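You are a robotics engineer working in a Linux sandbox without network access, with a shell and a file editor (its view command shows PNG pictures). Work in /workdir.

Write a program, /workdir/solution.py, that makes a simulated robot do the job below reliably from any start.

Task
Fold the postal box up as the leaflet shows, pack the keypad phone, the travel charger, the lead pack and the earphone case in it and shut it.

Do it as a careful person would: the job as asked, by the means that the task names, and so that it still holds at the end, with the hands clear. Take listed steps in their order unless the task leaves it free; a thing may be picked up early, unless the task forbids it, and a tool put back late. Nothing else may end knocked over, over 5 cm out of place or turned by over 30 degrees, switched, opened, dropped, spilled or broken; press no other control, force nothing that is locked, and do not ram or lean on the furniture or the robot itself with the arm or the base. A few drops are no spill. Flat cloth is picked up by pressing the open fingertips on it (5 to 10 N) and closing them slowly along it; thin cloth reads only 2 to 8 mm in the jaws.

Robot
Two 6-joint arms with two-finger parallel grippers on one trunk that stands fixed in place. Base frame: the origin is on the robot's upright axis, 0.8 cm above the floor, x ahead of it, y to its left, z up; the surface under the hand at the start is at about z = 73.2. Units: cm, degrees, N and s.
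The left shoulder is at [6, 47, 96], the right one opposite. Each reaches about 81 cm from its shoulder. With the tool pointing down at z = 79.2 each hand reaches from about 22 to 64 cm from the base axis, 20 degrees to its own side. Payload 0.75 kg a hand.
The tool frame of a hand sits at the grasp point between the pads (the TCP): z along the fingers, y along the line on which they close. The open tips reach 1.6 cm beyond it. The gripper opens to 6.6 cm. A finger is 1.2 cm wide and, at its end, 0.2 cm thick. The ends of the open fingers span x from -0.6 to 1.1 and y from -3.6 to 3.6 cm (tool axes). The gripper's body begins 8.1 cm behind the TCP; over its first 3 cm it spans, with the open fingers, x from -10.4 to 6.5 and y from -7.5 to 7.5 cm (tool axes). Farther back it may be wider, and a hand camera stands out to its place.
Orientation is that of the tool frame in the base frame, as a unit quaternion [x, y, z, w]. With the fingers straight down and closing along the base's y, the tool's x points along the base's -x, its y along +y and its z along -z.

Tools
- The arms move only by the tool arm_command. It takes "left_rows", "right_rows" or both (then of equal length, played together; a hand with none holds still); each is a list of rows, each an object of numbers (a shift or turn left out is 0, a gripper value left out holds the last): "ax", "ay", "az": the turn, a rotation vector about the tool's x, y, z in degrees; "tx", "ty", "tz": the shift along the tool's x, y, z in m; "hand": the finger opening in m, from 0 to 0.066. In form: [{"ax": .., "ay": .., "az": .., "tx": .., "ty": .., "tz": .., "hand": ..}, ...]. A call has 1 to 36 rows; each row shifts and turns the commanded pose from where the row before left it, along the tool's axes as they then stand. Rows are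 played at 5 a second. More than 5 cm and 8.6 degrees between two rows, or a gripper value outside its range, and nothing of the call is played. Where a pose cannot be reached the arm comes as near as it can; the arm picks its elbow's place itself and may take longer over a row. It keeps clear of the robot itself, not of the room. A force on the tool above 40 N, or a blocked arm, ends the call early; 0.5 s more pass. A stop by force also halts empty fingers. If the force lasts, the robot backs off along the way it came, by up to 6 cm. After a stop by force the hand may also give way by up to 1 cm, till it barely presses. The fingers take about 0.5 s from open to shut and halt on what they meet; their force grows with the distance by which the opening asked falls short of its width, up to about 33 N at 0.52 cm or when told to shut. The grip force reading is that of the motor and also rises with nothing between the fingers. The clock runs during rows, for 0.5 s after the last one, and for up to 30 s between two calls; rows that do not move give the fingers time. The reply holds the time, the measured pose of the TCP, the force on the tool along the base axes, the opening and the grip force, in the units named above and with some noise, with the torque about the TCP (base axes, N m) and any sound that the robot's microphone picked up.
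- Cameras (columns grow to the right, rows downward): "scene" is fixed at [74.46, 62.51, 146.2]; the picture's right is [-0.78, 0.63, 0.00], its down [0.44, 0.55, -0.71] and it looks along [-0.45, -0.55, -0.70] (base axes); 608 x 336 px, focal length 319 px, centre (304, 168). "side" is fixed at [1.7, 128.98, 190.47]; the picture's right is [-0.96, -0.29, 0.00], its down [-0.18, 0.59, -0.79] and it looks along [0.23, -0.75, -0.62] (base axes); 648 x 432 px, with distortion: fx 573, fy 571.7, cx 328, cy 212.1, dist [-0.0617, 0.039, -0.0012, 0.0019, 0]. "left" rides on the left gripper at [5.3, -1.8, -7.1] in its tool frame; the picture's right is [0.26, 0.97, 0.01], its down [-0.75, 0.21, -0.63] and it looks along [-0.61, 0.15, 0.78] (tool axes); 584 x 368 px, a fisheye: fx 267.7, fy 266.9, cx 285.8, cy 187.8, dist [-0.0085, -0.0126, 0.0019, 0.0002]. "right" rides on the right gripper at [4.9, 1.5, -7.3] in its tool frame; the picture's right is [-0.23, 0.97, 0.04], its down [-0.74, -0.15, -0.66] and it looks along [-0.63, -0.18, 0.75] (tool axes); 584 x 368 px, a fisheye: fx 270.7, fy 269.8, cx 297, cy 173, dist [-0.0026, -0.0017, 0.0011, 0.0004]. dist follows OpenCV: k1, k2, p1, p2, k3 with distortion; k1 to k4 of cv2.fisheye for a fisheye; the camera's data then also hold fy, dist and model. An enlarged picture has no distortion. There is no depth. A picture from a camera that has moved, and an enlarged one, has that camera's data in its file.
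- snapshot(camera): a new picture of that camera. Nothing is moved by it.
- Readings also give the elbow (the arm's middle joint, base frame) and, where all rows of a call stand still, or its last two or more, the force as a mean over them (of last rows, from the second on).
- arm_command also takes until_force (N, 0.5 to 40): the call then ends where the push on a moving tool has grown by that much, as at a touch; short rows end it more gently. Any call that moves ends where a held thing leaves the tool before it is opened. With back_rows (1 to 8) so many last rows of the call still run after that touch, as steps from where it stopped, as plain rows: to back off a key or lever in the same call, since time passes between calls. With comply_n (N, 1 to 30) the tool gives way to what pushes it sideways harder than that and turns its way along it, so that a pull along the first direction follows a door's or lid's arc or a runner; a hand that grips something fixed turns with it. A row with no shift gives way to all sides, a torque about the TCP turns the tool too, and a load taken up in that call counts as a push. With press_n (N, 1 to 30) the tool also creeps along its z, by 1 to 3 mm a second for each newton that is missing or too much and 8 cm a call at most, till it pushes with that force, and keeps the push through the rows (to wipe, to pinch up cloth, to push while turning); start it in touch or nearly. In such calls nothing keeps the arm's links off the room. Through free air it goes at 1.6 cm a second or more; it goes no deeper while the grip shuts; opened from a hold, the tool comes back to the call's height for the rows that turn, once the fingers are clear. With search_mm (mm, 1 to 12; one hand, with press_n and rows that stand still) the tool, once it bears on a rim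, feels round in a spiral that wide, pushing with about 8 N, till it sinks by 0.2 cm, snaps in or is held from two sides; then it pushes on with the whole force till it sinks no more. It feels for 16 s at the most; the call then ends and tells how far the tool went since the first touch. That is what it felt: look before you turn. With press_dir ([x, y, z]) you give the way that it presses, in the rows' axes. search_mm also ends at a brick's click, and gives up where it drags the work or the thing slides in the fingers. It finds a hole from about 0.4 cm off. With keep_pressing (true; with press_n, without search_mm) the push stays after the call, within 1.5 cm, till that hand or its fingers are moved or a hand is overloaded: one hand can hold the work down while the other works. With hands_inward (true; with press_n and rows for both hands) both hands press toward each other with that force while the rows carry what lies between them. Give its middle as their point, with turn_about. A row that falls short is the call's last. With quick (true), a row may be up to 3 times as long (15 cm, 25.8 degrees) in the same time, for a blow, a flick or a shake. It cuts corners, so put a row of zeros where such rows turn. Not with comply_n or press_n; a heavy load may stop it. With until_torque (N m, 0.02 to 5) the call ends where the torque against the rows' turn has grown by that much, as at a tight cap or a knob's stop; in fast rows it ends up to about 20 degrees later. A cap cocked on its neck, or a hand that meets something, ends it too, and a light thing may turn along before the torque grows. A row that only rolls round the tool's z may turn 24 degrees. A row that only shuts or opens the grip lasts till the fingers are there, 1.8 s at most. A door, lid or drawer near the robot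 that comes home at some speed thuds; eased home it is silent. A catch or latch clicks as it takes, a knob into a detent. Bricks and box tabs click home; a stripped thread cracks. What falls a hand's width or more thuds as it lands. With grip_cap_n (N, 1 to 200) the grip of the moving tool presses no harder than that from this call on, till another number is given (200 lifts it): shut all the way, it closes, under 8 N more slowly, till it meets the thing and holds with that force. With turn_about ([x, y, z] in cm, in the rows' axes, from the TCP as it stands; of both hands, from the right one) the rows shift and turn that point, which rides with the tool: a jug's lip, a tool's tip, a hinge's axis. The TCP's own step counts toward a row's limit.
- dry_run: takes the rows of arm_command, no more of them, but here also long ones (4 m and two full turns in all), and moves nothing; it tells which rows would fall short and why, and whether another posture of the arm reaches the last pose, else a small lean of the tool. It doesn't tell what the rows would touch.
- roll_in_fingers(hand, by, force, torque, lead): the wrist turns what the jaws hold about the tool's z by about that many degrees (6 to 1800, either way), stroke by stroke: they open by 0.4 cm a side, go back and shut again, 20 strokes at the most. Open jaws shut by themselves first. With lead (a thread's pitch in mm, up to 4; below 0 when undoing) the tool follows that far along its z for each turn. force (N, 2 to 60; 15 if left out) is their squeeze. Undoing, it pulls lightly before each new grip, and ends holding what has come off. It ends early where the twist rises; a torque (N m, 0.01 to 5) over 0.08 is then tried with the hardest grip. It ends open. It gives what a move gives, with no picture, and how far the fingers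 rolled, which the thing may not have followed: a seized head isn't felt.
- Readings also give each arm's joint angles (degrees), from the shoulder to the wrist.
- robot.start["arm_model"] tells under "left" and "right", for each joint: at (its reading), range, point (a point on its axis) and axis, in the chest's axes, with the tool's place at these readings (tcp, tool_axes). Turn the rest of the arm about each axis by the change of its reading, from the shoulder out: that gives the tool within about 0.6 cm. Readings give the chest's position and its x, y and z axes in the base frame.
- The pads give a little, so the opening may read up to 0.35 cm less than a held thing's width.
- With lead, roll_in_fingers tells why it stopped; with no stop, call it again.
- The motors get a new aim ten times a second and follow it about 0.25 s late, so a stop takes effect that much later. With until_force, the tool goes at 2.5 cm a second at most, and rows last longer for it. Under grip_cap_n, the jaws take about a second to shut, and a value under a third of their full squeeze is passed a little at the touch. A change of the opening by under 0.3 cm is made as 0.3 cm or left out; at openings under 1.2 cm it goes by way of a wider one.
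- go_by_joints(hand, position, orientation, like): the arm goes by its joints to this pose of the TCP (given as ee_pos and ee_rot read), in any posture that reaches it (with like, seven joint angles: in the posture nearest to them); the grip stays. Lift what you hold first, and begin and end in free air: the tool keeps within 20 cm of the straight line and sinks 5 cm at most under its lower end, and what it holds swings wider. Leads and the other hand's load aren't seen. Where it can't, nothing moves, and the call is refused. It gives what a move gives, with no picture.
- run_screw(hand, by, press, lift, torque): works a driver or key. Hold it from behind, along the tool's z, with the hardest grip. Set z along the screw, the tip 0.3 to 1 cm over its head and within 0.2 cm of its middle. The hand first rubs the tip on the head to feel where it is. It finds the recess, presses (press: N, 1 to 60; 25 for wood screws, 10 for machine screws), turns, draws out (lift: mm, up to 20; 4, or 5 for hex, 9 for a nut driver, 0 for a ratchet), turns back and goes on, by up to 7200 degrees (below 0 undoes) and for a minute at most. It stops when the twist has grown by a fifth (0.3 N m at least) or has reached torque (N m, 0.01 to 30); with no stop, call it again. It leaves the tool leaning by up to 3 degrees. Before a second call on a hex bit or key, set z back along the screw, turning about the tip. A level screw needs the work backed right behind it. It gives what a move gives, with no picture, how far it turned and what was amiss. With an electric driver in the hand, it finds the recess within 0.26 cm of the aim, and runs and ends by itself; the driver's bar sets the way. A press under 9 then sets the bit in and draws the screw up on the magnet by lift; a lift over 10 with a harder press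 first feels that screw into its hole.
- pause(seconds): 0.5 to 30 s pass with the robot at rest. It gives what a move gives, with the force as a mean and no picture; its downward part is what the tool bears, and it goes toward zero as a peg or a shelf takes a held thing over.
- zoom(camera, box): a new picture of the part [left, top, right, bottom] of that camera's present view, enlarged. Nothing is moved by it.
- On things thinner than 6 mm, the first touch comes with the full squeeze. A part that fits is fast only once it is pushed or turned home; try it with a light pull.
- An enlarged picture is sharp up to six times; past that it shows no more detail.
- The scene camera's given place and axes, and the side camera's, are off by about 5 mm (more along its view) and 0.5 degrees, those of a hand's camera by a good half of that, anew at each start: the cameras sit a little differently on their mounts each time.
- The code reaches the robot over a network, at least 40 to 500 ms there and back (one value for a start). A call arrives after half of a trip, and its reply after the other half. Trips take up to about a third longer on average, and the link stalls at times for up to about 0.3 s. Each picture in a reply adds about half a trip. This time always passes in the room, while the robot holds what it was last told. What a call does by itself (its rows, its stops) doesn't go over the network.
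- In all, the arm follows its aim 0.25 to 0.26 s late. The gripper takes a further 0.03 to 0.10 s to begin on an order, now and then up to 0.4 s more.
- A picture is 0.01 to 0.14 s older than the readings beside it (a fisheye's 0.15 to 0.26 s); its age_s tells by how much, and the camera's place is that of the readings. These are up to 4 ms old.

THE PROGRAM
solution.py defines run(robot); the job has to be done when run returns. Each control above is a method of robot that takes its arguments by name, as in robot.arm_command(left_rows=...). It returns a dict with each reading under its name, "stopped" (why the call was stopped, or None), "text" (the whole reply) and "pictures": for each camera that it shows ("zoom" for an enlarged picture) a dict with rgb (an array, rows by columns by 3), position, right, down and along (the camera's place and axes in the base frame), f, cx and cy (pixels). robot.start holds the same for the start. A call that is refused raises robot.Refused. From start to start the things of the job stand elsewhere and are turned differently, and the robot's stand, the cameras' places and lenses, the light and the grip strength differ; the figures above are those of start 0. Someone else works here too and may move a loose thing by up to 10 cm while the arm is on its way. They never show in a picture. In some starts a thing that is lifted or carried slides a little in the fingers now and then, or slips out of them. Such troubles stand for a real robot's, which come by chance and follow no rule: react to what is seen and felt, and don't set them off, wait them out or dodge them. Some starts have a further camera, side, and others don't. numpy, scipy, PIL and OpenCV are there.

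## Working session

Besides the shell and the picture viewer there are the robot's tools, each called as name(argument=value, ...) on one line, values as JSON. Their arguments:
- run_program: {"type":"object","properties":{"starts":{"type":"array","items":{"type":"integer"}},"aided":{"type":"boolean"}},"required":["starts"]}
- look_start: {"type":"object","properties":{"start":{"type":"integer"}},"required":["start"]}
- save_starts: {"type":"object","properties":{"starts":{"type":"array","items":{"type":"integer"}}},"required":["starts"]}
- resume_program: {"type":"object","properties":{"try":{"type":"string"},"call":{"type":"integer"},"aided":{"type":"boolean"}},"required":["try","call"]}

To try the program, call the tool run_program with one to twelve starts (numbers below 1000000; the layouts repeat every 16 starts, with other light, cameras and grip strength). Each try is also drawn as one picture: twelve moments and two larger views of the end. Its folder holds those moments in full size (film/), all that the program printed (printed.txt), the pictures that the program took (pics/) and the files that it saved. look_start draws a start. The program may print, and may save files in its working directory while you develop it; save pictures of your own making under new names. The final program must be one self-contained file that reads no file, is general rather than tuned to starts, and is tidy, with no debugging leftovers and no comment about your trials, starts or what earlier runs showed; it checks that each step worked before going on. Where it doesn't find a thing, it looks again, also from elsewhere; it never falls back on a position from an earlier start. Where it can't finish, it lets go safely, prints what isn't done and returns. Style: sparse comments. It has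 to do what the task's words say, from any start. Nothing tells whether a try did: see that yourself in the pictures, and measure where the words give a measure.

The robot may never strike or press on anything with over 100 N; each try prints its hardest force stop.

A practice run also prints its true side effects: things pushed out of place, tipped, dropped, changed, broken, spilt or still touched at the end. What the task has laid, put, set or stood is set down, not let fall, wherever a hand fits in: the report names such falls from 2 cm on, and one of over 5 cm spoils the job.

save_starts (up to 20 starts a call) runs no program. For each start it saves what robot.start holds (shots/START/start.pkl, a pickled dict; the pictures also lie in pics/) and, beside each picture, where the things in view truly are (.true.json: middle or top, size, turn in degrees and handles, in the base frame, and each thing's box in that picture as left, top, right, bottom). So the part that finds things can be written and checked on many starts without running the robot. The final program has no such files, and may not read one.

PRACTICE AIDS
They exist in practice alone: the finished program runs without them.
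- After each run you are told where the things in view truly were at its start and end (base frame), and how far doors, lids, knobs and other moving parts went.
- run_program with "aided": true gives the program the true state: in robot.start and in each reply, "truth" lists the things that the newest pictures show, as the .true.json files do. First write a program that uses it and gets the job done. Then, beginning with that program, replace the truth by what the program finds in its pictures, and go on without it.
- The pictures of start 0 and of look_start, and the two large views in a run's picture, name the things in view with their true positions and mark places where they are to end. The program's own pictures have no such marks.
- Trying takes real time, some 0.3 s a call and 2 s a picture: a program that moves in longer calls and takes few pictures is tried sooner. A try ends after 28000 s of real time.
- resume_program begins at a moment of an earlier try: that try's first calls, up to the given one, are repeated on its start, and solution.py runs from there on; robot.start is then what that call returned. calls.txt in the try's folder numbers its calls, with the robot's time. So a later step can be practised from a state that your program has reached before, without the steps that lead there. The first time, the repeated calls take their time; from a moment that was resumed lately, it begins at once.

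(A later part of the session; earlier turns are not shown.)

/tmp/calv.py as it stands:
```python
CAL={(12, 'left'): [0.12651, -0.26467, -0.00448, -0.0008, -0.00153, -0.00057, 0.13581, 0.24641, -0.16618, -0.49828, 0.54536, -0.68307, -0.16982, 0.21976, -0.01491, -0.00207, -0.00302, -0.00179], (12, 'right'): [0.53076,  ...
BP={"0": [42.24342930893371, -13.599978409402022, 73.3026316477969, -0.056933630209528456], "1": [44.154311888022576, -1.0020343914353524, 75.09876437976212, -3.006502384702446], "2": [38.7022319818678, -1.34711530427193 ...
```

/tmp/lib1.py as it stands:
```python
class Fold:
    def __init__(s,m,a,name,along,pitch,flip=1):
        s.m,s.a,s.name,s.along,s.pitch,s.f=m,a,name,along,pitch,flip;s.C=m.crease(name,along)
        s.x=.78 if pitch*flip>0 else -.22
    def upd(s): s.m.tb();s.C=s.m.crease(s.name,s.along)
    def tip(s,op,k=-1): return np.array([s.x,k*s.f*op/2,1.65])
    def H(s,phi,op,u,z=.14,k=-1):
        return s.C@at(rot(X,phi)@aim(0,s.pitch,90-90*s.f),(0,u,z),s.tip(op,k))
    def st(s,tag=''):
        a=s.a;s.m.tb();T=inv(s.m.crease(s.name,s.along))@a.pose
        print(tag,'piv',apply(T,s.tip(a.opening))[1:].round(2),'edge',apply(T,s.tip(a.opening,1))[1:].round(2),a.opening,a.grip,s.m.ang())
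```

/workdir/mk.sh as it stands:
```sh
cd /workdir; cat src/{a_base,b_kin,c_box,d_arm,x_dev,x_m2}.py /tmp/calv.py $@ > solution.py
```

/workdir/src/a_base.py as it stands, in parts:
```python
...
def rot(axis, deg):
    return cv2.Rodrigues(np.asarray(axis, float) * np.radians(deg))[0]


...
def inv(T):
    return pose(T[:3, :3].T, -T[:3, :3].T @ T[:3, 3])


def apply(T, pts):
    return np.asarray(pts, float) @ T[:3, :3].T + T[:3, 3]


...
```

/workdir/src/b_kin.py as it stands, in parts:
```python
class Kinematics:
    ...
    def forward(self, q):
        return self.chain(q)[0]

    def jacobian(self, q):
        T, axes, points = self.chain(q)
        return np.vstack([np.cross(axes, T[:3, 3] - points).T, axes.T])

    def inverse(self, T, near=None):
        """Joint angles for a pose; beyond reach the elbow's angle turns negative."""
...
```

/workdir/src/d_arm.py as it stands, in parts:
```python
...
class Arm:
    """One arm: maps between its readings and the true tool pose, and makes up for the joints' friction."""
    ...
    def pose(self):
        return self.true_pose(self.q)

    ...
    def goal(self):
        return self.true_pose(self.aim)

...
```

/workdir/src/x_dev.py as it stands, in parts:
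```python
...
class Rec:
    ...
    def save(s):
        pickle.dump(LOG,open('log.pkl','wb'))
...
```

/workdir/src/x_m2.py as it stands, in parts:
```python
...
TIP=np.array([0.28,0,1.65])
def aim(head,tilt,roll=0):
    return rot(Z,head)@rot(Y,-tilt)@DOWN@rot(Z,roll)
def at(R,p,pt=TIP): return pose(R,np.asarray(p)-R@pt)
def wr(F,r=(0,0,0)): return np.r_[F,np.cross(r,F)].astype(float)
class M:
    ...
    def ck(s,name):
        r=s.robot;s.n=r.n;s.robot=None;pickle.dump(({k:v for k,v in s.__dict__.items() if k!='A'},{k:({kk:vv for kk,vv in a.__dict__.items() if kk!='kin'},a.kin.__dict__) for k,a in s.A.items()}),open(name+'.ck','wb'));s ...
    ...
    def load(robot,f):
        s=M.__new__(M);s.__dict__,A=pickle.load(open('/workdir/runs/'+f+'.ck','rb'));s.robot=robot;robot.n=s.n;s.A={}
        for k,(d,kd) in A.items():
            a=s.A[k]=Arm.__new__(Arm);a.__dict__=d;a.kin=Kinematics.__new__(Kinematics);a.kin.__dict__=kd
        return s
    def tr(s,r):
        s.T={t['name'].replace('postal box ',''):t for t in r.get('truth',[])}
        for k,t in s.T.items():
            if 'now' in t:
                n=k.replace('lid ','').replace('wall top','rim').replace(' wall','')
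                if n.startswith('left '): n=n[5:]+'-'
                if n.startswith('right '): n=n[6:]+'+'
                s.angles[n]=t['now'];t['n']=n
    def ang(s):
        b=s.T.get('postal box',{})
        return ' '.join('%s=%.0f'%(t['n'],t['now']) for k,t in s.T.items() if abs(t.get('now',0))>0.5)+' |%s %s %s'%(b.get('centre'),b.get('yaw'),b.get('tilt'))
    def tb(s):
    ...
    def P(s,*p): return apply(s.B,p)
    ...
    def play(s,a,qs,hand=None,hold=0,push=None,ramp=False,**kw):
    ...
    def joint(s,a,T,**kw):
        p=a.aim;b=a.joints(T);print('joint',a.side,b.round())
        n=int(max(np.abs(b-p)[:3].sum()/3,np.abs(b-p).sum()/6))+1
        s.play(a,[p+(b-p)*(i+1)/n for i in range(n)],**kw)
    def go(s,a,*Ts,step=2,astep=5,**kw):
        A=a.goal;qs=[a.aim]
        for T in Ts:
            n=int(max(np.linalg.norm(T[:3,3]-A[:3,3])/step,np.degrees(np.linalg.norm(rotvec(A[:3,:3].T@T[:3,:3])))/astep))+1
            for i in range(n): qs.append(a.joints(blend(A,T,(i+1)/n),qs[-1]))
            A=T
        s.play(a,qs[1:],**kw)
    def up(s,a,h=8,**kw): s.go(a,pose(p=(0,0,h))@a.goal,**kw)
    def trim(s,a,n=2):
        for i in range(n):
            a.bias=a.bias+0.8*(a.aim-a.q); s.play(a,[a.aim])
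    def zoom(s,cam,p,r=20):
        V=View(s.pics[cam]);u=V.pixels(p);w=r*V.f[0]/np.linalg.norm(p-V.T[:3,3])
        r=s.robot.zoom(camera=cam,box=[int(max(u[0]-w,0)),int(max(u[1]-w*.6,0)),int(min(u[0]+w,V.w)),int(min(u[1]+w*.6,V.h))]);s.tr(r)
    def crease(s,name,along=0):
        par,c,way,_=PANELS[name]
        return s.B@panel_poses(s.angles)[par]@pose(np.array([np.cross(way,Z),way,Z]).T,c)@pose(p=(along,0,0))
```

```bash
cd /workdir && cat >> /tmp/lib1.py <<'E'
    def arc(s,th,Ln,phi=0,d=1.5,op=6.6):
        t=np.radians(th);e=np.array([np.cos(t),np.sin(t)]);n=np.array([e[1],-e[0]])
        if th<84+phi:
            a=np.radians(84+phi);c=Ln*e+.14*n;dd=min(d,(c[1]+.1)/np.sin(a));p=c-dd*np.array([np.cos(a),np.sin(a)])
        else: p=(Ln-d)*e+.14*n
        return s.H(phi,op,p[0],p[1],1)
    def servo(s,T,n=3,lim=12):
        a=s.a;m=s.m
        for i in range(n):
            J=a.kin.jacobian(a.q);dq=np.radians(a.aim-a.q)
            r=T[:3,:3]@s.tip(a.opening,1);Jt=J[:3]+np.cross(J[3:].T,r).T
            Cm=Jt@np.diag(1/a.STIFFNESS/100)@Jt.T
            e=Jt@dq
            if np.linalg.norm(e)<.15: break
            Fo=a.push[:3]+np.linalg.solve(Cm,e);Fo*=min(1,lim/np.linalg.norm(Fo))
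            m.play(a,[a.aim],push=wr(Fo,r))
        return (s.C[:3,:3].T@a.push[:3]).round(1)
def hold(m,a,Rr,x,y,f=15,op=6.6):
    m.joint(a,at(Rr,m.P(x,y,9)),hand=op);m.go(a,at(Rr,m.P(x,y,1.5)));m.trim(a,1)
    m.go(a,at(Rr,m.P(x,y,0.25)),step=.3);m.play(a,[a.aim],push=wr((0,0,-f),Rr@TIP))
E
cat > /tmp/e9.py <<'E'
def run(robot):
    robot=Rec(robot); m=M.load(robot,'020_start12/d')
    L,R=m.A['left'],m.A['right']
    try:
        m.tb()
        F=Fold(m,L,'front ear+',-13,0,1);H=F.H
        m.joint(L,H(20,6.6,-.5,1.5),push=(0,0,0),hand=6.6,grip_cap_n=200);m.up(L,5);F.st('free')
        hold(m,R,aim(50,20,0),4,16)
        F.upd()
        m.go(L,H(0,6.6,7.5,5,1),H(0,6.6,7.5,.5,1));m.trim(L,1)
        for th in (60,90,120,150,172):
            t0=m.angles['front ear+']
            m.go(L,*[F.arc(t,5.84) for t in np.linspace(max(t0-15,5),th,8)],step=.7)
            f=F.servo(L.goal);F.st(('max',f))
            m.go(L,*[F.arc(t,5.84) for t in np.linspace(th,max(th-90,12),8)],step=1,push=(0,0,0));F.st('set')
        m.zoom('scene',m.P(10,-5,0),12)
        m.up(L);m.ck('e')
        for t in (5,30):
            m.tr(robot.pause(seconds=t));print(t,m.ang())
    finally:
        robot.save()
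E
bash mk.sh /tmp/lib1.py /tmp/e9.py
```

```text
(no output)
```

resume_program(try="020_start12", call=62, aided=true)

```text
start 12: the program ran to its end; ended at 202 s after 34 calls; force stops 0; side effects: post box lid is still touched; picture: runs/021_start12/film.png
truly, at the start (base frame, cm): postal box middle [42.2, -2.1, 73.6], turned -176.0 degrees; keypad phone middle [43.6, 25.2, 74.2], turned 86.0 degrees; postal box inside top [42.2, -2.2, 73.7], turned -176.0 degrees; travel charger middle [47.7, -45.6, 74.5], turned 55.0 degrees; lead pack middle [63.3, 21.8, 74.5], turned -115.0 degrees; earphone case middle [59.1, -34.2, 74.4], turned -70.0 degrees; postal box lid middle [43.5, -23.7, 73.6], turned to 0.0 degrees (shut 90.0, open 0.0); postal box right lid wing middle [31.0, -24.8, 73.6], turned to 0.0 degrees (shut 90.0, open 0.0); postal box back wall middle [42.9, -13.2, 73.6], turned to -0.0 degrees (shut 90.0, open 0.0); postal box lid flap middle [44.2, -33.9, 73.6], turned to 0.0 degrees (shut 90.0, open 0.0); postal box right back ear middle [29.3, -13.9, 73.6], turned to 0.0 degrees (shut 90.0, open 0.0); postal box left lid wing middle [56.1, -23.3, 73.6], turned to 0.0 degrees (shut 90.0, open 0.0); postal box left back ear middle [56.5, -12.3, 73.6], turned to 0.0 degrees (shut 90.0, open 0.0); postal box right side middle [28.6, -2.9, 73.6], turned to 0.0 degrees (shut 90.0, open 0.0); postal box right front ear middle [27.9, 8.3, 73.6], turned to -0.0 degrees (shut 90.0, open 0.0); postal box wall top middle [41.3, 11.8, 73.6], turned to -0.0 degrees (shut 90.0, open 0.0)
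truly, at the end (base frame, cm): postal box middle [43.5, -5.8, 73.6], turned 178.0 degrees; keypad phone middle [43.6, 25.2, 74.2], turned 86.0 degrees; postal box inside top [43.5, -6.0, 73.7], turned 178.0 degrees; travel charger middle [47.7, -45.6, 74.5], turned 55.0 degrees; lead pack middle [63.3, 21.8, 74.5], turned -115.0 degrees; earphone case middle [60.0, -35.6, 74.4], turned -64.0 degrees; postal box back wall middle [43.2, -16.9, 73.6], turned to -0.0 degrees (shut 90.0, open 0.0); postal box lid middle [43.0, -27.5, 73.6], turned to 0.0 degrees (shut 90.0, open 0.0); postal box right lid wing middle [30.3, -27.5, 73.6], turned to 0.1 degrees (shut 90.0, open 0.0); postal box right back ear middle [29.6, -16.5, 73.6], turned to 0.4 degrees (shut 90.0, open 0.0); postal box right front ear middle [30.1, 2.6, 76.5], turned to 95.9 degrees (shut 90.0, open 0.0); postal box right side middle [29.9, -5.4, 73.6], turned to 0.0 degrees (shut 90.0, open 0.0); postal box lid flap middle [42.7, -37.7, 73.6], turned to 0.0 degrees (shut 90.0, open 0.0); postal box left lid wing middle [55.5, -28.2, 73.6], turned to 0.0 degrees (shut 90.0, open 0.0); postal box left back ear middle [56.8, -17.2, 73.6], turned to 0.1 degrees (shut 90.0, open 0.0); postal box front wall middle [43.8, 5.3, 73.6], turned to 0.0 degrees (shut 90.0, open 0.0)
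truly, parts that move: postal box lid turns from 90 (shut) to 0 (open) degrees: 0 at the start, 0 to 0.1 on the way, 0 at the end; postal box right lid wing turns from 90 (shut) to 0 (open) degrees: 0 at the start, 0 to 0.1 on the way, 0.1 at the end; postal box back wall turns from 90 (shut) to 0 (open) degrees: -0 at the start, -0.1 to -0 on the way, -0 at the end; postal box lid flap turns from 90 (shut) to 0 (open) degrees: 0 at the start, 0 to 0 on the way, 0 at the end; postal box right back ear turns from 90 (shut) to 0 (open) degrees: 0 at the start, 0 to 0.4 on the way, 0.4 at the end; postal box left lid wing turns from 90 (shut) to 0 (open) degrees: 0 at the start, 0 to 0 on the way, 0 at the end; postal box left back ear turns from 90 (shut) to 0 (open) degrees: 0 at the start, 0 to 0.1 on the way, 0.1 at the end; postal box right side turns from 90 (shut) to 0 (open) degrees: 0 at the start, -0.1 to 0 on the way, 0 at the end
joint left [63. 49. 71. -8. 78. 67.]
free piv [1.82 6.36] edge [8.18 8.16] 6.61 0.0 front ear+=15 |[43.7, -5.7, 73.6] 178.0 0
joint right [ 36.  14. 120.  11.  26. -23.]
('max', array([ 2.7, -4.8, -5.8])) piv [-3.76  3.74] edge [2.84 3.51] 6.61 0.1 front ear+=59 |[43.5, -5.8, 73.6] 178.0 0
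set piv [-1.08  0.26] edge [5.53 0.15] 6.61 0.1 front ear+=27 |[43.5, -5.8, 73.6] 178.0 0
('max', array([ 2.6, -4.4, -7.4])) piv [-6.32  4.32] edge [0.29 4.12] 6.61 0.1 front ear+=86 |[43.5, -5.8, 73.6] 178.0 0
set piv [-1.1   0.21] edge [5.51 0.12] 6.61 0.0 front ear+=46 |[43.5, -5.8, 73.6] 178.0 0
('max', array([ 3.6, -6.8, -8.4])) piv [-8.73  4.19] edge [-2.13  3.89] 6.61 0.0 front ear+=118 |[43.5, -5.8, 73.6] 178.0 0
set piv [-1.49  1.75] edge [5.12 1.61] 6.61 0.1 front ear+=59 |[43.5, -5.8, 73.6] 178.0 0
('max', array([ 3.3, -6.4, -9.6])) piv [-10.38   2.67] edge [-3.78  2.34] 6.61 0.0 front ear+=148 |[43.5, -5.8, 73.6] 178.0 0
set piv [-3.12  3.74] edge [3.49 3.68] 6.61 0.2 front ear+=79 |[43.5, -5.8, 73.6] 178.0 0
('max', array([  3.2,  -5.9, -10. ])) piv [-10.77   0.85] edge [-4.17  0.62] 6.61 0.7 front ear+=172 |[43.5, -5.8, 73.6] 178.0 0
set piv [-5.09  4.54] edge [1.52 4.49] 6.61 0.1 front ear+=96 |[43.5, -5.8, 73.6] 178.0 0
CK e 94
5 front ear+=96 |[43.5, -5.8, 73.6] 178.0 0
30 front ear+=96 |[43.5, -5.8, 73.6] 178.0 0
```

```bash
cd /workdir && cat >> /tmp/lib1.py <<'E'
def flip(m,a,name,along,pitch,fl,Ln,cap=8,P=14,phis=(2,8,14,20,26,32)):
    c=m.crease(name,along);m.zoom('scene',c[:3,3],13);m.tb()
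    F=Fold(m,a,name,along,pitch,fl);H=F.H;u=Ln+.5-6.6
    m.joint(a,H(-3.2,6.6,u,8),hand=6.6);m.go(a,H(-3.2,6.6,u,1.0));m.trim(a,2)
    m.go(a,H(-3.2,6.6,u,0.1),step=.3)
    m.play(a,[a.aim],push=wr((0,0,-P),a.goal[:3,:3]@F.tip(6.6)));F.st(name)
    m.play(a,[a.aim],hand=0,grip_cap_n=cap,hold=3);F.st()
    u=apply(inv(F.C)@a.pose,F.tip(a.opening))[1]
    for phi in phis:
        op=a.opening
        if op<3: break
        T=H(phi,op,u)
        m.go(a,T,astep=2,step=.3,push=wr((0,0,-P),T[:3,:3]@F.tip(op)));F.st(phi)
    m.play(a,[a.aim],push=(0,0,0));m.play(a,[a.aim],hand=6.6,grip_cap_n=200);m.up(a,9);F.st('free')
E
cat > /tmp/e10.py <<'E'
def run(robot):
    robot=Rec(robot); m=M.load(robot,'021_start12/e')
    L,R=m.A['left'],m.A['right']
    try:
        m.play(R,[R.aim],push=(0,0,0));m.up(R,10);m.joint(R,at(aim(50,0,0),[35,-30,90]))
        flip(m,L,'side+',0,0,-1,4.91)
        m.joint(L,at(aim(-70,0,0),[32,20,92]));m.ck('a')
        flip(m,R,'wing+',-23,0,1,4.13)
        flip(m,R,'flap',4,0,-1,4.2)
        m.ck('b')
    finally:
        robot.save()
E
bash mk.sh /tmp/lib1.py /tmp/e10.py
```

```text
(no output)
```

resume_program(try="021_start12", call=94, aided=true)

```text
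start 12: the program ran to its end; ended at 257 s after 46 calls; force stops 0; side effects: none; picture: runs/022_start12/film.png
truly, at the start (base frame, cm): postal box middle [42.2, -2.1, 73.6], turned -176.0 degrees; keypad phone middle [43.6, 25.2, 74.2], turned 86.0 degrees; postal box inside top [42.2, -2.2, 73.7], turned -176.0 degrees; travel charger middle [47.7, -45.6, 74.5], turned 55.0 degrees; lead pack middle [63.3, 21.8, 74.5], turned -115.0 degrees; earphone case middle [59.1, -34.2, 74.4], turned -70.0 degrees; postal box lid middle [43.5, -23.7, 73.6], turned to 0.0 degrees (shut 90.0, open 0.0); postal box right lid wing middle [31.0, -24.8, 73.6], turned to 0.0 degrees (shut 90.0, open 0.0); postal box back wall middle [42.9, -13.2, 73.6], turned to -0.0 degrees (shut 90.0, open 0.0); postal box lid flap middle [44.2, -33.9, 73.6], turned to 0.0 degrees (shut 90.0, open 0.0); postal box right back ear middle [29.3, -13.9, 73.6], turned to 0.0 degrees (shut 90.0, open 0.0); postal box left lid wing middle [56.1, -23.3, 73.6], turned to 0.0 degrees (shut 90.0, open 0.0); postal box left back ear middle [56.5, -12.3, 73.6], turned to 0.0 degrees (shut 90.0, open 0.0); postal box right side middle [28.6, -2.9, 73.6], turned to 0.0 degrees (shut 90.0, open 0.0); postal box right front ear middle [27.9, 8.3, 73.6], turned to -0.0 degrees (shut 90.0, open 0.0); postal box wall top middle [41.3, 11.8, 73.6], turned to -0.0 degrees (shut 90.0, open 0.0)
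truly, at the end (base frame, cm): postal box middle [41.8, -5.8, 73.6], turned 179.0 degrees; keypad phone middle [43.6, 25.2, 74.2], turned 86.0 degrees; postal box inside top [41.8, -5.9, 73.7], turned 179.0 degrees; travel charger middle [47.7, -45.6, 74.5], turned 55.0 degrees; lead pack middle [63.3, 21.8, 74.5], turned -115.0 degrees; earphone case middle [60.0, -35.6, 74.4], turned -64.0 degrees; postal box lid flap middle [41.3, -37.6, 73.6], turned to 0.0 degrees (shut 90.0, open 0.0); postal box lid middle [41.5, -27.5, 73.6], turned to 0.0 degrees (shut 90.0, open 0.0); postal box right lid wing middle [28.8, -27.6, 73.6], turned to 0.1 degrees (shut 90.0, open 0.0); postal box left lid wing middle [54.0, -28.0, 73.6], turned to 0.0 degrees (shut 90.0, open 0.0); postal box back wall middle [41.6, -16.9, 73.6], turned to -0.0 degrees (shut 90.0, open 0.0); postal box right back ear middle [28.0, -16.6, 73.6], turned to 0.4 degrees (shut 90.0, open 0.0); postal box inner wall middle [42.1, 10.9, 73.6], turned to 0.0 degrees (shut 90.0, open 0.0); postal box right front ear middle [28.4, 2.5, 76.5], turned to 95.5 degrees (shut 90.0, open 0.0); postal box wall top middle [42.1, 8.2, 73.6], turned to -0.0 degrees (shut 90.0, open 0.0); postal box front wall middle [42.0, 5.4, 73.6], turned to 0.0 degrees (shut 90.0, open 0.0)
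truly, parts that move: postal box lid turns from 90 (shut) to 0 (open) degrees: 0 at the start, 0 to 0.1 on the way, 0 at the end; postal box right lid wing turns from 90 (shut) to 0 (open) degrees: 0 at the start, 0 to 7.6 on the way, 0.1 at the end; postal box back wall turns from 90 (shut) to 0 (open) degrees: -0 at the start, -0.1 to -0 on the way, -0 at the end; postal box lid flap turns from 90 (shut) to 0 (open) degrees: 0 at the start, 0 to 7.9 on the way, 0 at the end; postal box right back ear turns from 90 (shut) to 0 (open) degrees: 0 at the start, 0 to 0.4 on the way, 0.4 at the end; postal box left lid wing turns from 90 (shut) to 0 (open) degrees: 0 at the start, 0 to 0 on the way, 0 at the end; postal box left back ear turns from 90 (shut) to 0 (open) degrees: 0 at the start, 0 to 0.1 on the way, 0.1 at the end; postal box right side turns from 90 (shut) to 0 (open) degrees: 0 at the start, 0 to 1 on the way, 1 at the end
joint right [ 31.   2. 116.   0.  61. -19.]
joint left [ 66.  53.  50.  -2.  76. -24.]
side+ piv [-1.12  0.05] edge [ 5.48 -0.15] 6.61 0.1 front ear+=96 |[43.6, -5.8, 73.6] 179.0 0
 piv [-1.12  0.07] edge [ 4.8 -0.1] 5.92 5.2 front ear+=96 |[43.4, -5.8, 73.6] 179.0 0
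2 piv [-1.06  0.07] edge [3.57 0.3 ] 4.64 0.8 side+=1 front ear+=96 |[43.2, -5.7, 73.6] 179.0 0
8 piv [-0.86  0.09] edge [1.09 0.35] 1.97 0.0 side+=1 front ear+=96 |[42.5, -5.4, 73.6] 179.0 0
free piv [-2.82  9.18] edge [ 3.72 10.15] 6.61 0.0 front ear+=96 side+=1 |[42.2, -5.2, 73.6] 179.0 0
joint left [ 46.   7. 105.   1.  67. -23.]
CK a 112
joint right [ 41.   6. 132.  -3.  38. -46.]
wing+ piv [-1.69  0.09] edge [ 4.92 -0.22] 6.61 0.0 side+=1 front ear+=96 |[42.2, -5.2, 73.6] 179.0 0
 piv [-1.69  0.08] edge [ 4.1  -0.19] 5.8 5.2 side+=1 front ear+=96 |[42.1, -5.2, 73.6] 179.0 0
2 piv [-1.69  0.09] edge [4.05 0.36] 5.74 8.6 wing+=8 side+=1 front ear+=96 |[42.1, -5.2, 73.6] 179.0 0
8 piv [-1.67  0.13] edge [2.95 0.78] 4.67 1.1 side+=1 front ear+=96 |[42.0, -5.2, 73.6] 179.0 0
14 piv [-1.53  0.14] edge [1.07 0.78] 2.67 0.4 side+=1 front ear+=96 |[41.7, -5.2, 73.6] 178.0 0
free piv [-2.88  8.71] edge [ 3.52 10.35] 6.61 0.0 front ear+=96 side+=1 |[41.8, -5.1, 73.6] 179.0 0
joint right [ 18.  10. 126.   5.  42.  16.]
flap piv [-1.66  0.08] edge [ 4.89 -0.21] 6.55 0.0 front ear+=96 |[41.8, -5.1, 73.6] 179.0 0
 piv [-1.64  0.07] edge [ 4.21 -0.2 ] 5.86 8.5 front ear+=96 |[41.8, -5.2, 73.6] 179.0 0
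2 piv [-1.62  0.07] edge [4.2  0.35] 5.83 7.0 flap=8 front ear+=96 |[41.8, -5.2, 73.6] 179.0 0
8 piv [-1.56  0.12] edge [2.69 0.76] 4.29 1.6 front ear+=96 |[41.8, -5.5, 73.6] 179.0 0
14 piv [-1.42  0.11] edge [0.74 0.65] 2.23 0.0 front ear+=96 |[41.7, -6.0, 73.6] 179.0 0
free piv [-3.11  8.85] edge [ 3.26 10.5 ] 6.58 0.0 front ear+=96 |[41.8, -5.8, 73.6] 179.0 0
CK b 140
```

```bash
cd /workdir && cat >> /tmp/lib1.py <<'E'
def about(C,deg,axis=X): return C@pose(rot(axis,deg))@inv(C)
def flat(a):
    dq=a.kin.inverse(a.command,a.q)-a.q;J=a.kin.jacobian(a.q)
    return 'Flat %.1f'%(np.radians(dq[0])*43/np.linalg.norm(J[:3,0])*100)+' tau '+str((np.radians(dq)*a.STIFFNESS).round(2))+' F'+str(a.force.round(1))
E
cat > /tmp/e11.py <<'E'
def run(robot):
    robot=Rec(robot); m=M.load(robot,'022_start12/b')
    L,R=m.A['left'],m.A['right']
    try:
        m.zoom('scene',m.P(8,0,0),14);m.tb()
        hold(m,R,aim(50,30,40),6,11.5)
        m.tb()
        E=Fold(m,L,'front ear+',-14,-22,1)
        G=lambda r:E.C@pose(rot(X,5.5))@at(aim(0,-22),(0,0,r))
        m.joint(L,G(9),hand=3);m.go(L,G(2.5));m.trim(L,1);m.play(L,[L.aim],hand=0,hold=3);print(L.opening,L.grip,m.ang())
        m.ck('a')
        C=m.crease('side+');T0=L.goal
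        for t in (10,20,35,50):
            m.go(L,about(C,t)@T0,astep=2.5);print(t,(inv(L.goal)@L.pose)[:3,3],flat(L),m.ang())
        m.zoom('scene',m.P(8,0,0),14)
        m.play(L,[L.aim],hand=3,hold=2);m.go(L,L.goal@pose(p=(0,0,-6)));m.up(L,4);print(m.ang());m.tb()
        m.ck('b')
        F=Fold(m,L,'side+',2,-10,-1);H=F.H
        m.joint(L,H(10,6.6,5.5,9,1),hand=6.6);m.go(L,H(-3,6.6,5.4,0.1,1));m.trim(L,1)
        t0=m.angles['side+']
        for th in (30,45,60,75,90,100):
            m.go(L,*[F.arc(t,4.91) for t in np.linspace(t0,th,4)],step=.5);t0=th
            f=F.servo(L.goal,2,20);F.st((th,f,flat(L)))
        m.ck('c')
        m.go(L,*[F.arc(t,4.91) for t in np.linspace(th,30,6)],step=1,push=(0,0,0));F.st('set')
        m.up(L);m.ck('d')
    finally:
        robot.save()
E
bash mk.sh /tmp/lib1.py /tmp/e11.py
```

```text
(no output)
```

resume_program(try="022_start12", call=140, aided=true)

```text
start 12: the program ran to its end; ended at 324 s after 40 calls; force stops 0; side effects: post box lid is still touched; picture: runs/023_start12/film.png
truly, at the start (base frame, cm): postal box middle [42.2, -2.1, 73.6], turned -176.0 degrees; keypad phone middle [43.6, 25.2, 74.2], turned 86.0 degrees; postal box inside top [42.2, -2.2, 73.7], turned -176.0 degrees; travel charger middle [47.7, -45.6, 74.5], turned 55.0 degrees; lead pack middle [63.3, 21.8, 74.5], turned -115.0 degrees; earphone case middle [59.1, -34.2, 74.4], turned -70.0 degrees; postal box lid middle [43.5, -23.7, 73.6], turned to 0.0 degrees (shut 90.0, open 0.0); postal box right lid wing middle [31.0, -24.8, 73.6], turned to 0.0 degrees (shut 90.0, open 0.0); postal box back wall middle [42.9, -13.2, 73.6], turned to -0.0 degrees (shut 90.0, open 0.0); postal box lid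 flap middle [44.2, -33.9, 73.6], turned to 0.0 degrees (shut 90.0, open 0.0); postal box right back ear middle [29.3, -13.9, 73.6], turned to 0.0 degrees (shut 90.0, open 0.0); postal box left lid wing middle [56.1, -23.3, 73.6], turned to 0.0 degrees (shut 90.0, open 0.0); postal box left back ear middle [56.5, -12.3, 73.6], turned to 0.0 degrees (shut 90.0, open 0.0); postal box right side middle [28.6, -2.9, 73.6], turned to 0.0 degrees (shut 90.0, open 0.0); postal box right front ear middle [27.9, 8.3, 73.6], turned to -0.0 degrees (shut 90.0, open 0.0); postal box wall top middle [41.3, 11.8, 73.6], turned to -0.0 degrees (shut 90.0, open 0.0)
truly, at the end (base frame, cm): postal box middle [40.3, -3.3, 73.6], turned 179.0 degrees; keypad phone middle [43.6, 25.2, 74.2], turned 86.0 degrees; postal box inside top [40.3, -3.4, 73.7], turned 179.0 degrees; travel charger middle [47.7, -45.6, 74.5], turned 55.0 degrees; lead pack middle [63.3, 21.8, 74.5], turned -115.0 degrees; earphone case middle [60.0, -35.6, 74.4], turned -64.0 degrees; postal box back wall middle [40.0, -14.4, 73.6], turned to -0.0 degrees (shut 90.0, open 0.0); postal box lid middle [39.8, -25.0, 73.6], turned to 0.1 degrees (shut 90.0, open 0.0); postal box right back ear middle [26.4, -14.0, 73.9], turned to 0.4 degrees (shut 90.0, open 0.0); postal box right lid wing middle [27.1, -25.0, 73.6], turned to 0.3 degrees (shut 90.0, open 0.0); postal box right side middle [26.7, -2.9, 73.9], turned to 6.6 degrees (shut 90.0, open 0.0); postal box right front ear middle [27.2, 5.1, 76.7], turned to 95.8 degrees (shut 90.0, open 0.0); postal box lid flap middle [39.5, -35.2, 73.6], turned to 0.1 degrees (shut 90.0, open 0.0); postal box left back ear middle [53.6, -14.7, 73.6], turned to 0.3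 degrees (shut 90.0, open 0.0); postal box left lid wing middle [52.3, -25.6, 73.6], turned to 0.3 degrees (shut 90.0, open 0.0); postal box front wall middle [40.5, 7.8, 73.6], turned to 0.3 degrees (shut 90.0, open 0.0)
truly, parts that move: postal box lid turns from 90 (shut) to 0 (open) degrees: 0 at the start, 0 to 3 on the way, 0.1 at the end; postal box right lid wing turns from 90 (shut) to 0 (open) degrees: 0 at the start, 0 to 7.6 on the way, 0.3 at the end; postal box back wall turns from 90 (shut) to 0 (open) degrees: -0 at the start, -2.3 to 0.2 on the way, -0 at the end; postal box lid flap turns from 90 (shut) to 0 (open) degrees: 0 at the start, 0 to 7.9 on the way, 0.1 at the end; postal box right back ear turns from 90 (shut) to 0 (open) degrees: 0 at the start, 0 to 0.4 on the way, 0.4 at the end; postal box left lid wing turns from 90 (shut) to 0 (open) degrees: 0 at the start, 0 to 0.3 on the way, 0.3 at the end; postal box left back ear turns from 90 (shut) to 0 (open) degrees: 0 at the start, 0 to 0.3 on the way, 0.3 at the end; postal box right side turns from 90 (shut) to 0 (open) degrees: 0 at the start, 0 to 25.7 on the way, 6.6 at the end
 lid=1 |[41.9, -5.8, 73.8] 179.0 1
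20 [0.41081516 0.10538818 0.2136928 ] Flat 0.3 tau [ 1.500e-01  4.964e+01 -7.626e+01 -2.000e-02  8.520e+00  1.250e+00] F[-10.    3.6   1.8] front ear+=87 side+=16 lid=1 |[41.9, -5.8, 73.9] 179.0 1
35 [0.08856008 0.59468032 0.52584152] Flat 0.4 tau [  0.19  30.51 -38.97  -0.16   6.8    1.1 ] F[  9.  -23.2  -2. ] front ear+=86 back=-2 lid=3 side+=26 |[40.3, -3.3, 73.9] 179.0 1
!! None ['left hand out of reach, approached as far as the arm can: row 1 (row 1: joint 2 at its end (1 is at the shoulder); short by 0.8 cm and 2.0 degrees)']
50 [-1.00128243 -1.84639574 -1.05484743] Flat -2.8 tau [-1.36 23.48  5.7   0.55  9.19 -0.08] F[ 13.2 -26.9  -4.2] front ear+=86 back=-2 lid=3 side+=26 |[40.3, -3.2, 73.9] 179.0 1
!! None ['left hand out of reach, approached as far as the arm can: row 1 (row 1: joint 2 at its end (1 is at the shoulder); short by 2.6 cm and 1.0 degrees)']
front ear+=76 back=-1 lid=1 side+=8 |[40.3, -3.2, 73.6] 179.0 0
CK b 159
joint left [ 61.  39.  75.  16.  63. -35.]
!! None ["left hand out of reach, approached as far as the arm can: row 3 (row 3: the arm would meet the robot's body; short by 0.8 cm and 1.0 degrees)"]
(30, array([ 4.7,  0.4, -2.8]), 'Flat -7.3 tau [-3.89 10.54  3.11  1.04  4.17 -1.73] F[ 0.6 -2.1  0. ]') piv [-2.66  1.32] edge [3.94 1.04] 6.61 0.0 side+=7 front ear+=96 |[40.3, -3.3, 73.6] 179.0 0
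(45, array([ 2.4, -0.8, -2.8]), 'Flat -7.7 tau [-4.12  8.02 -3.61  1.05  4.3  -1.66] F[-0.9  0.7 -4.9]') piv [-3.22  2.21] edge [3.38 1.94] 6.61 0.0 side+=7 front ear+=96 |[40.3, -3.3, 73.6] 179.0 0
(60, array([ 0.5, -1.6, -7.1]), 'Flat -7.4 tau [-4.   15.27 -2.84  0.98  4.33 -1.68] F[-4.6  7.1  2.4]') piv [-4.5   3.32] edge [2.1  2.97] 6.61 0.1 side+=7 front ear+=96 |[40.3, -3.3, 73.6] 179.0 0
(75, array([ 0.5, -1.6, -7.1]), 'Flat -7.5 tau [-4.09 17.23 -6.53  0.94  4.7  -1.64] F[-6.8 10.   1.7]') piv [-5.44  3.6 ] edge [1.16 3.26] 6.61 0.1 side+=7 front ear+=96 |[40.3, -3.3, 73.6] 179.0 0
(90, array([ -1.1,  -2. , -10.4]), 'Flat -6.6 tau [-3.65 17.86 -5.5   0.88  4.36 -1.48] F[-4.7  8.7  1.9]') piv [-6.67  3.68] edge [-0.07  3.36] 6.61 0.0 side+=7 front ear+=96 |[40.3, -3.3, 73.6] 179.0 0
(100, array([-0.5, -2. , -9.7]), 'Flat -7.1 tau [-3.96 18.01 -6.42  0.79  4.64 -1.47] F[-1.7  2.6  1. ]') piv [-7.15  3.72] edge [-0.55  3.41] 6.61 0.1 side+=7 front ear+=96 |[40.3, -3.3, 73.6] 179.0 0
CK c 178
set piv [-1.82  1.95] edge [4.79 1.8 ] 6.61 0.0 side+=7 front ear+=96 |[40.3, -3.3, 73.6] 179.0 0
CK d 180
```

```bash
cd /workdir && cat > /tmp/e12.py <<'E'
def run(robot):
    robot=Rec(robot); m=M.load(robot,'023_start12/d')
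    L,R=m.A['left'],m.A['right']
    try:
        L.bias=np.array([0,-.3,0,0,0,0]);L.command=L.kin.forward(L.q+L.way*L.FRICTION+L.bias);L.aim=L.q
        m.tb()
        F=Fold(m,L,'side+',2,-10,-1);H=F.H
        m.joint(L,H(0,6.6,5.5,9,1),hand=6.6);m.go(L,H(-3,6.6,5.4,1,1));m.trim(L,2);m.go(L,H(-3,6.6,5.4,-.1,1));F.st(flat(L))
        t0=m.angles['side+']
        m.go(L,H(-3,6.6,4.8,-.1,1),push=wr(F.C[:3,:3]@[0,-4,0],L.goal[:3,:3]@F.tip(6.6,1)));F.st(flat(L))
        for th in (20,30,45,60,75,90,100):
            m.go(L,*[F.arc(t,4.91) for t in np.linspace(t0,th,4)],step=.5);t0=th;F.st(flat(L))
            if th>40: f=F.servo(L.goal,2,20);F.st((th,f,flat(L)))
        m.ck('c')
        m.go(L,*[F.arc(t,4.91) for t in np.linspace(th,30,6)],step=1,push=(0,0,0));F.st('set')
        m.up(L);m.ck('d')
    finally:
        robot.save()
E
bash mk.sh /tmp/lib1.py /tmp/e12.py
```

```text
(no output)
```

resume_program(try="023_start12", call=180, aided=true)

```text
start 12: the program ran to its end; ended at 353 s after 25 calls; force stops 0; side effects: post box lid is still touched; picture: runs/024_start12/film.png
truly, at the start (base frame, cm): postal box middle [42.2, -2.1, 73.6], turned -176.0 degrees; keypad phone middle [43.6, 25.2, 74.2], turned 86.0 degrees; postal box inside top [42.2, -2.2, 73.7], turned -176.0 degrees; travel charger middle [47.7, -45.6, 74.5], turned 55.0 degrees; lead pack middle [63.3, 21.8, 74.5], turned -115.0 degrees; earphone case middle [59.1, -34.2, 74.4], turned -70.0 degrees; postal box lid middle [43.5, -23.7, 73.6], turned to 0.0 degrees (shut 90.0, open 0.0); postal box right lid wing middle [31.0, -24.8, 73.6], turned to 0.0 degrees (shut 90.0, open 0.0); postal box back wall middle [42.9, -13.2, 73.6], turned to -0.0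 degrees (shut 90.0, open 0.0); postal box lid flap middle [44.2, -33.9, 73.6], turned to 0.0 degrees (shut 90.0, open 0.0); postal box right back ear middle [29.3, -13.9, 73.6], turned to 0.0 degrees (shut 90.0, open 0.0); postal box left lid wing middle [56.1, -23.3, 73.6], turned to 0.0 degrees (shut 90.0, open 0.0); postal box left back ear middle [56.5, -12.3, 73.6], turned to 0.0 degrees (shut 90.0, open 0.0); postal box right side middle [28.6, -2.9, 73.6], turned to 0.0 degrees (shut 90.0, open 0.0); postal box right front ear middle [27.9, 8.3, 73.6], turned to -0.0 degrees (shut 90.0, open 0.0); postal box wall top middle [41.3, 11.8, 73.6], turned to -0.0 degrees (shut 90.0, open 0.0)
truly, at the end (base frame, cm): postal box middle [44.8, -6.1, 73.6], turned 168.0 degrees; keypad phone middle [43.6, 25.2, 74.2], turned 86.0 degrees; postal box inside top [44.8, -6.3, 73.8], turned 168.0 degrees; travel charger middle [47.7, -45.6, 74.5], turned 55.0 degrees; lead pack middle [63.3, 21.8, 74.5], turned -115.0 degrees; earphone case middle [60.0, -35.6, 74.4], turned -64.0 degrees; postal box back wall middle [42.5, -17.0, 73.6], turned to -0.5 degrees (shut 90.0, open 0.0); postal box right back ear middle [29.2, -14.1, 74.0], turned to 1.2 degrees (shut 90.0, open 0.0); postal box lid middle [40.3, -27.4, 73.6], turned to 0.5 degrees (shut 90.0, open 0.0); postal box right lid wing middle [27.9, -25.0, 73.6], turned to 0.3 degrees (shut 90.0, open 0.0); postal box right front ear middle [33.7, 4.5, 76.8], turned to 95.7 degrees (shut 90.0, open 0.0); postal box right side middle [31.5, -3.3, 74.0], turned to 8.8 degrees (shut 90.0, open 0.0); postal box lid flap middle [38.2, -37.3, 73.6], turned to 0.1 degrees (shut 90.0, open 0.0); postal box left back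 ear middle [55.8, -19.8, 73.7], turned to 1.1 degrees (shut 90.0, open 0.0); postal box left lid wing middle [52.5, -30.3, 73.6], turned to 0.3 degrees (shut 90.0, open 0.0); postal box front wall middle [47.1, 4.8, 73.6], turned to -0.2 degrees (shut 90.0, open 0.0)
truly, parts that move: postal box lid turns from 90 (shut) to 0 (open) degrees: 0 at the start, 0 to 6 on the way, 0.5 at the end; postal box right lid wing turns from 90 (shut) to 0 (open) degrees: 0 at the start, 0 to 0.3 on the way, 0.3 at the end; postal box back wall turns from 90 (shut) to 0 (open) degrees: -0 at the start, -2.3 to 4.1 on the way, -0.5 at the end; postal box lid flap turns from 90 (shut) to 0 (open) degrees: 0 at the start, 0 to 0.1 on the way, 0.1 at the end; postal box right back ear turns from 90 (shut) to 0 (open) degrees: 0 at the start, 0 to 3.1 on the way, 1.2 at the end; postal box left lid wing turns from 90 (shut) to 0 (open) degrees: 0 at the start, 0 to 0.3 on the way, 0.3 at the end; postal box left back ear turns from 90 (shut) to 0 (open) degrees: 0 at the start, 0 to 1.1 on the way, 1.1 at the end; postal box right side turns from 90 (shut) to 0 (open) degrees: 0 at the start, 0 to 25.7 on the way, 8.8 at the end
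0.  ] F[-9.5  4.4  1.1] piv [-1.88  0.05] edge [ 4.73 -0.17] 6.61 0.0 side+=9 front ear+=96 |[41.1, -3.7, 73.6] 177.0 0
Flat -3.8 tau [-2.   -4.51 -3.39 -0.19  0.22 -0.  ] F[-6.7 -2.2 -7.9] piv [-1.88  0.44] edge [4.72 0.23] 6.61 0.2 side+=14 front ear+=96 |[41.4, -3.9, 73.6] 176.0 0
Flat -3.6 tau [-1.95 -4.97 -3.24 -0.25  0.11  0.05] F[-5.9 -2.7 -7.4] piv [-1.94  1.38] edge [4.66 1.19] 6.61 0.3 side+=16 front ear+=96 lid=3 |[42.0, -4.3, 74.3] 175.0 3
(45, array([ 1. , -1.7,  6.4]), 'Flat -0.9 tau [-0.46 -5.34 -2.54  0.01 -0.18  0.1 ] F[-0.8  0.2 -6.9]') piv [-1.82  2.  ] edge [4.78 1.93] 6.61 0.0 side+=14 front ear+=96 back=1 back ear+=1 lid=4 |[42.1, -4.3, 74.8] 174.0 6
Flat -2.6 tau [-1.41 -3.77 -5.84 -0.13  0.18  0.03] F[-5.   2.2 -6.3] piv [-1.85  2.43] edge [4.74 2.44] 6.61 0.1 side+=14 front ear+=96 back=2 back ear+=1 lid=5 |[42.1, -4.4, 75.1] 174.0 7
(60, array([-0.9, -3.2,  7. ]), 'Flat -2.9 tau [-1.57 -5.24 -5.16 -0.11 -0.77  0.16] F[-7.7  5.9 -4.9]') piv [-1.88  2.69] edge [4.71 2.7 ] 6.61 0.1 side+=16 front ear+=96 back=2 back ear+=2 lid=6 |[42.2, -4.5, 75.2] 174.0 8
Flat -3.6 tau [-1.99  1.41 -6.37 -0.1  -0.46  0.07] F[-16.4  19.1   2.6] piv [-2.02  3.44] edge [4.57 3.43] 6.61 0.2 side+=21 front ear+=96 back=4 back ear+=3 lid=6 |[42.7, -4.9, 75.5] 173.0 10
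(75, array([-3. , -4.8,  2.6]), 'Flat -3.5 tau [-1.91  1.67 -4.48 -0.21 -0.8   0.15] F[-13.8  14.    3.1]') piv [-1.96  3.36] edge [4.61 3.26] 6.61 0.2 side+=21 front ear+=96 back=4 back ear+=3 lid=5 |[43.4, -5.3, 75.3] 171.0 9
Flat -3.9 tau [-2.12  1.52 -6.73 -0.16 -0.42  0.09] F[-17.7  18.4   3.2] piv [-1.92  3.28] edge [4.62 3.18] 6.61 0.2 side+=22 front ear+=96 back=4 back ear+=3 lid=4 |[44.1, -5.7, 75.2] 170.0 8
(90, array([-1.3, -4.1,  5.3]), 'Flat -3.5 tau [-1.93 -1.67 -4.1  -0.16 -0.32  0.06] F[-11.8   8.6  -1.3]') piv [-1.94  3.5 ] edge [4.59 3.4 ] 6.61 0.3 side+=22 front ear+=96 back=4 back ear+=3 lid=5 |[44.3, -5.9, 75.4] 169.0 9
Flat -3.9 tau [-2.16  1.69 -5.58 -0.19 -0.4   0.13] F[-16.4  15.9   2.3] piv [-1.95  3.66] edge [4.58 3.58] 6.61 0.1 side+=22 front ear+=96 back=4 back ear+=3 lid=6 |[44.5, -6.1, 75.6] 169.0 10
(100, array([-1.5, -4.4,  2.6]), 'Flat -3.8 tau [-2.1   1.34 -3.75 -0.28 -0.33  0.11] F[-14.8  12.9   1.6]') piv [-1.91  3.42] edge [4.61 3.3 ] 6.61 0.3 side+=22 front ear+=96 back=3 back ear+=2 lid=6 |[44.8, -6.2, 75.3] 168.0 8
CK c 203
set piv [2.87 0.84] edge [9.38 0.82] 6.61 0.0 side+=9 front ear+=96 back ear+=1 back ear-=1 |[44.8, -6.1, 73.6] 168.0 0
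CK d 205
```

```bash
cd /workdir && cat > /tmp/e13.py <<'E'
def flip2(m,a,name,along,pitch,fl,Ln,cap=8,P=14,bias=0,fr=1,pos=0,astep=2,gap=.5,op0=6.6,end=26):
    c=m.crease(name,along);m.tb()
    F=Fold(m,a,name,along,pitch,fl);H=F.H;u=Ln+gap-op0;p0=-3.2*6.6/op0
    m.joint(a,H(p0,op0,u,5),hand=op0);m.go(a,H(p0,op0,u,.8));m.trim(a,1)
    m.go(a,H(p0,op0,u,0.1),step=.3)
    m.play(a,[a.aim],push=wr((0,0,-P),a.goal[:3,:3]@F.tip(op0)))
    m.play(a,[a.aim],hand=0,grip_cap_n=cap,hold=4);F.st((name,cap,P,bias,fr,pos,astep,op0))
    op=a.opening;u=apply(inv(F.C)@a.pose,F.tip(op))[1]
    Fo=F.C[:3,:3]@[0,-bias,-P]
    m.go(a,H(p0+1,op,u),push=wr(Fo,a.goal[:3,:3]@F.tip(op)));F.st()
    if not fr: a.bias=a.bias+a.way*a.FRICTION;w=a.way*a.FRICTION;a.FRICTION=a.FRICTION*0
    T=H(end,op,u)
    m.go(a,*[H(p,op,u) for p in np.arange(p0+1+astep,end,astep)],astep=9,push=wr(Fo,T[:3,:3]@F.tip(op)),**(dict(hand=op-.35,grip_cap_n=200) if pos else {}));F.st()
    print([l for l in m.r['text'].split('\n') if not l.startswith(('left_','right_','chest','clock'))])
    if not fr: a.bias=a.bias-w;a.FRICTION=Arm.FRICTION
    m.play(a,[a.aim],push=(0,0,0));m.up(a,1);m.play(a,[a.aim],hand=6.6,grip_cap_n=200);m.up(a,4);print('free',m.ang())
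    return m.angles[name]>4
def run(robot):
    robot=Rec(robot); m=M(robot)
    L,R=m.A['left'],m.A['right']
    for a in (L,R): a.errors=np.array(CAL[12,a.side])
    b=BP['12'];m.B=pose(rot(Z,np.degrees(b[3])),b[:3])
    try:
        m.zoom('scene',m.P(0,20,0),18)
        m.joint(L,at(aim(-70,0,0),[28,20,92]),hand=6.6)
        S=[('flap',4,0,-1,4.2),('wing+',-23,0,1,4.13),('wing-',25,20,-1,4.13)]
        for v in (dict(),dict(cap=5),dict(fr=0),dict(bias=4),dict(op0=5.1),dict(pos=1),dict(astep=5),dict(cap=14,P=22,bias=4)):
            if flip2(m,R,*S[0],**v): S.pop(0)
            if not S: break
    finally:
        robot.save()
E
sed -i "s/;print('joint',a.side,b.round())//" src/x_m2.py; bash mk.sh /tmp/lib1.py /tmp/e13.py
```

```text
(no output)
```

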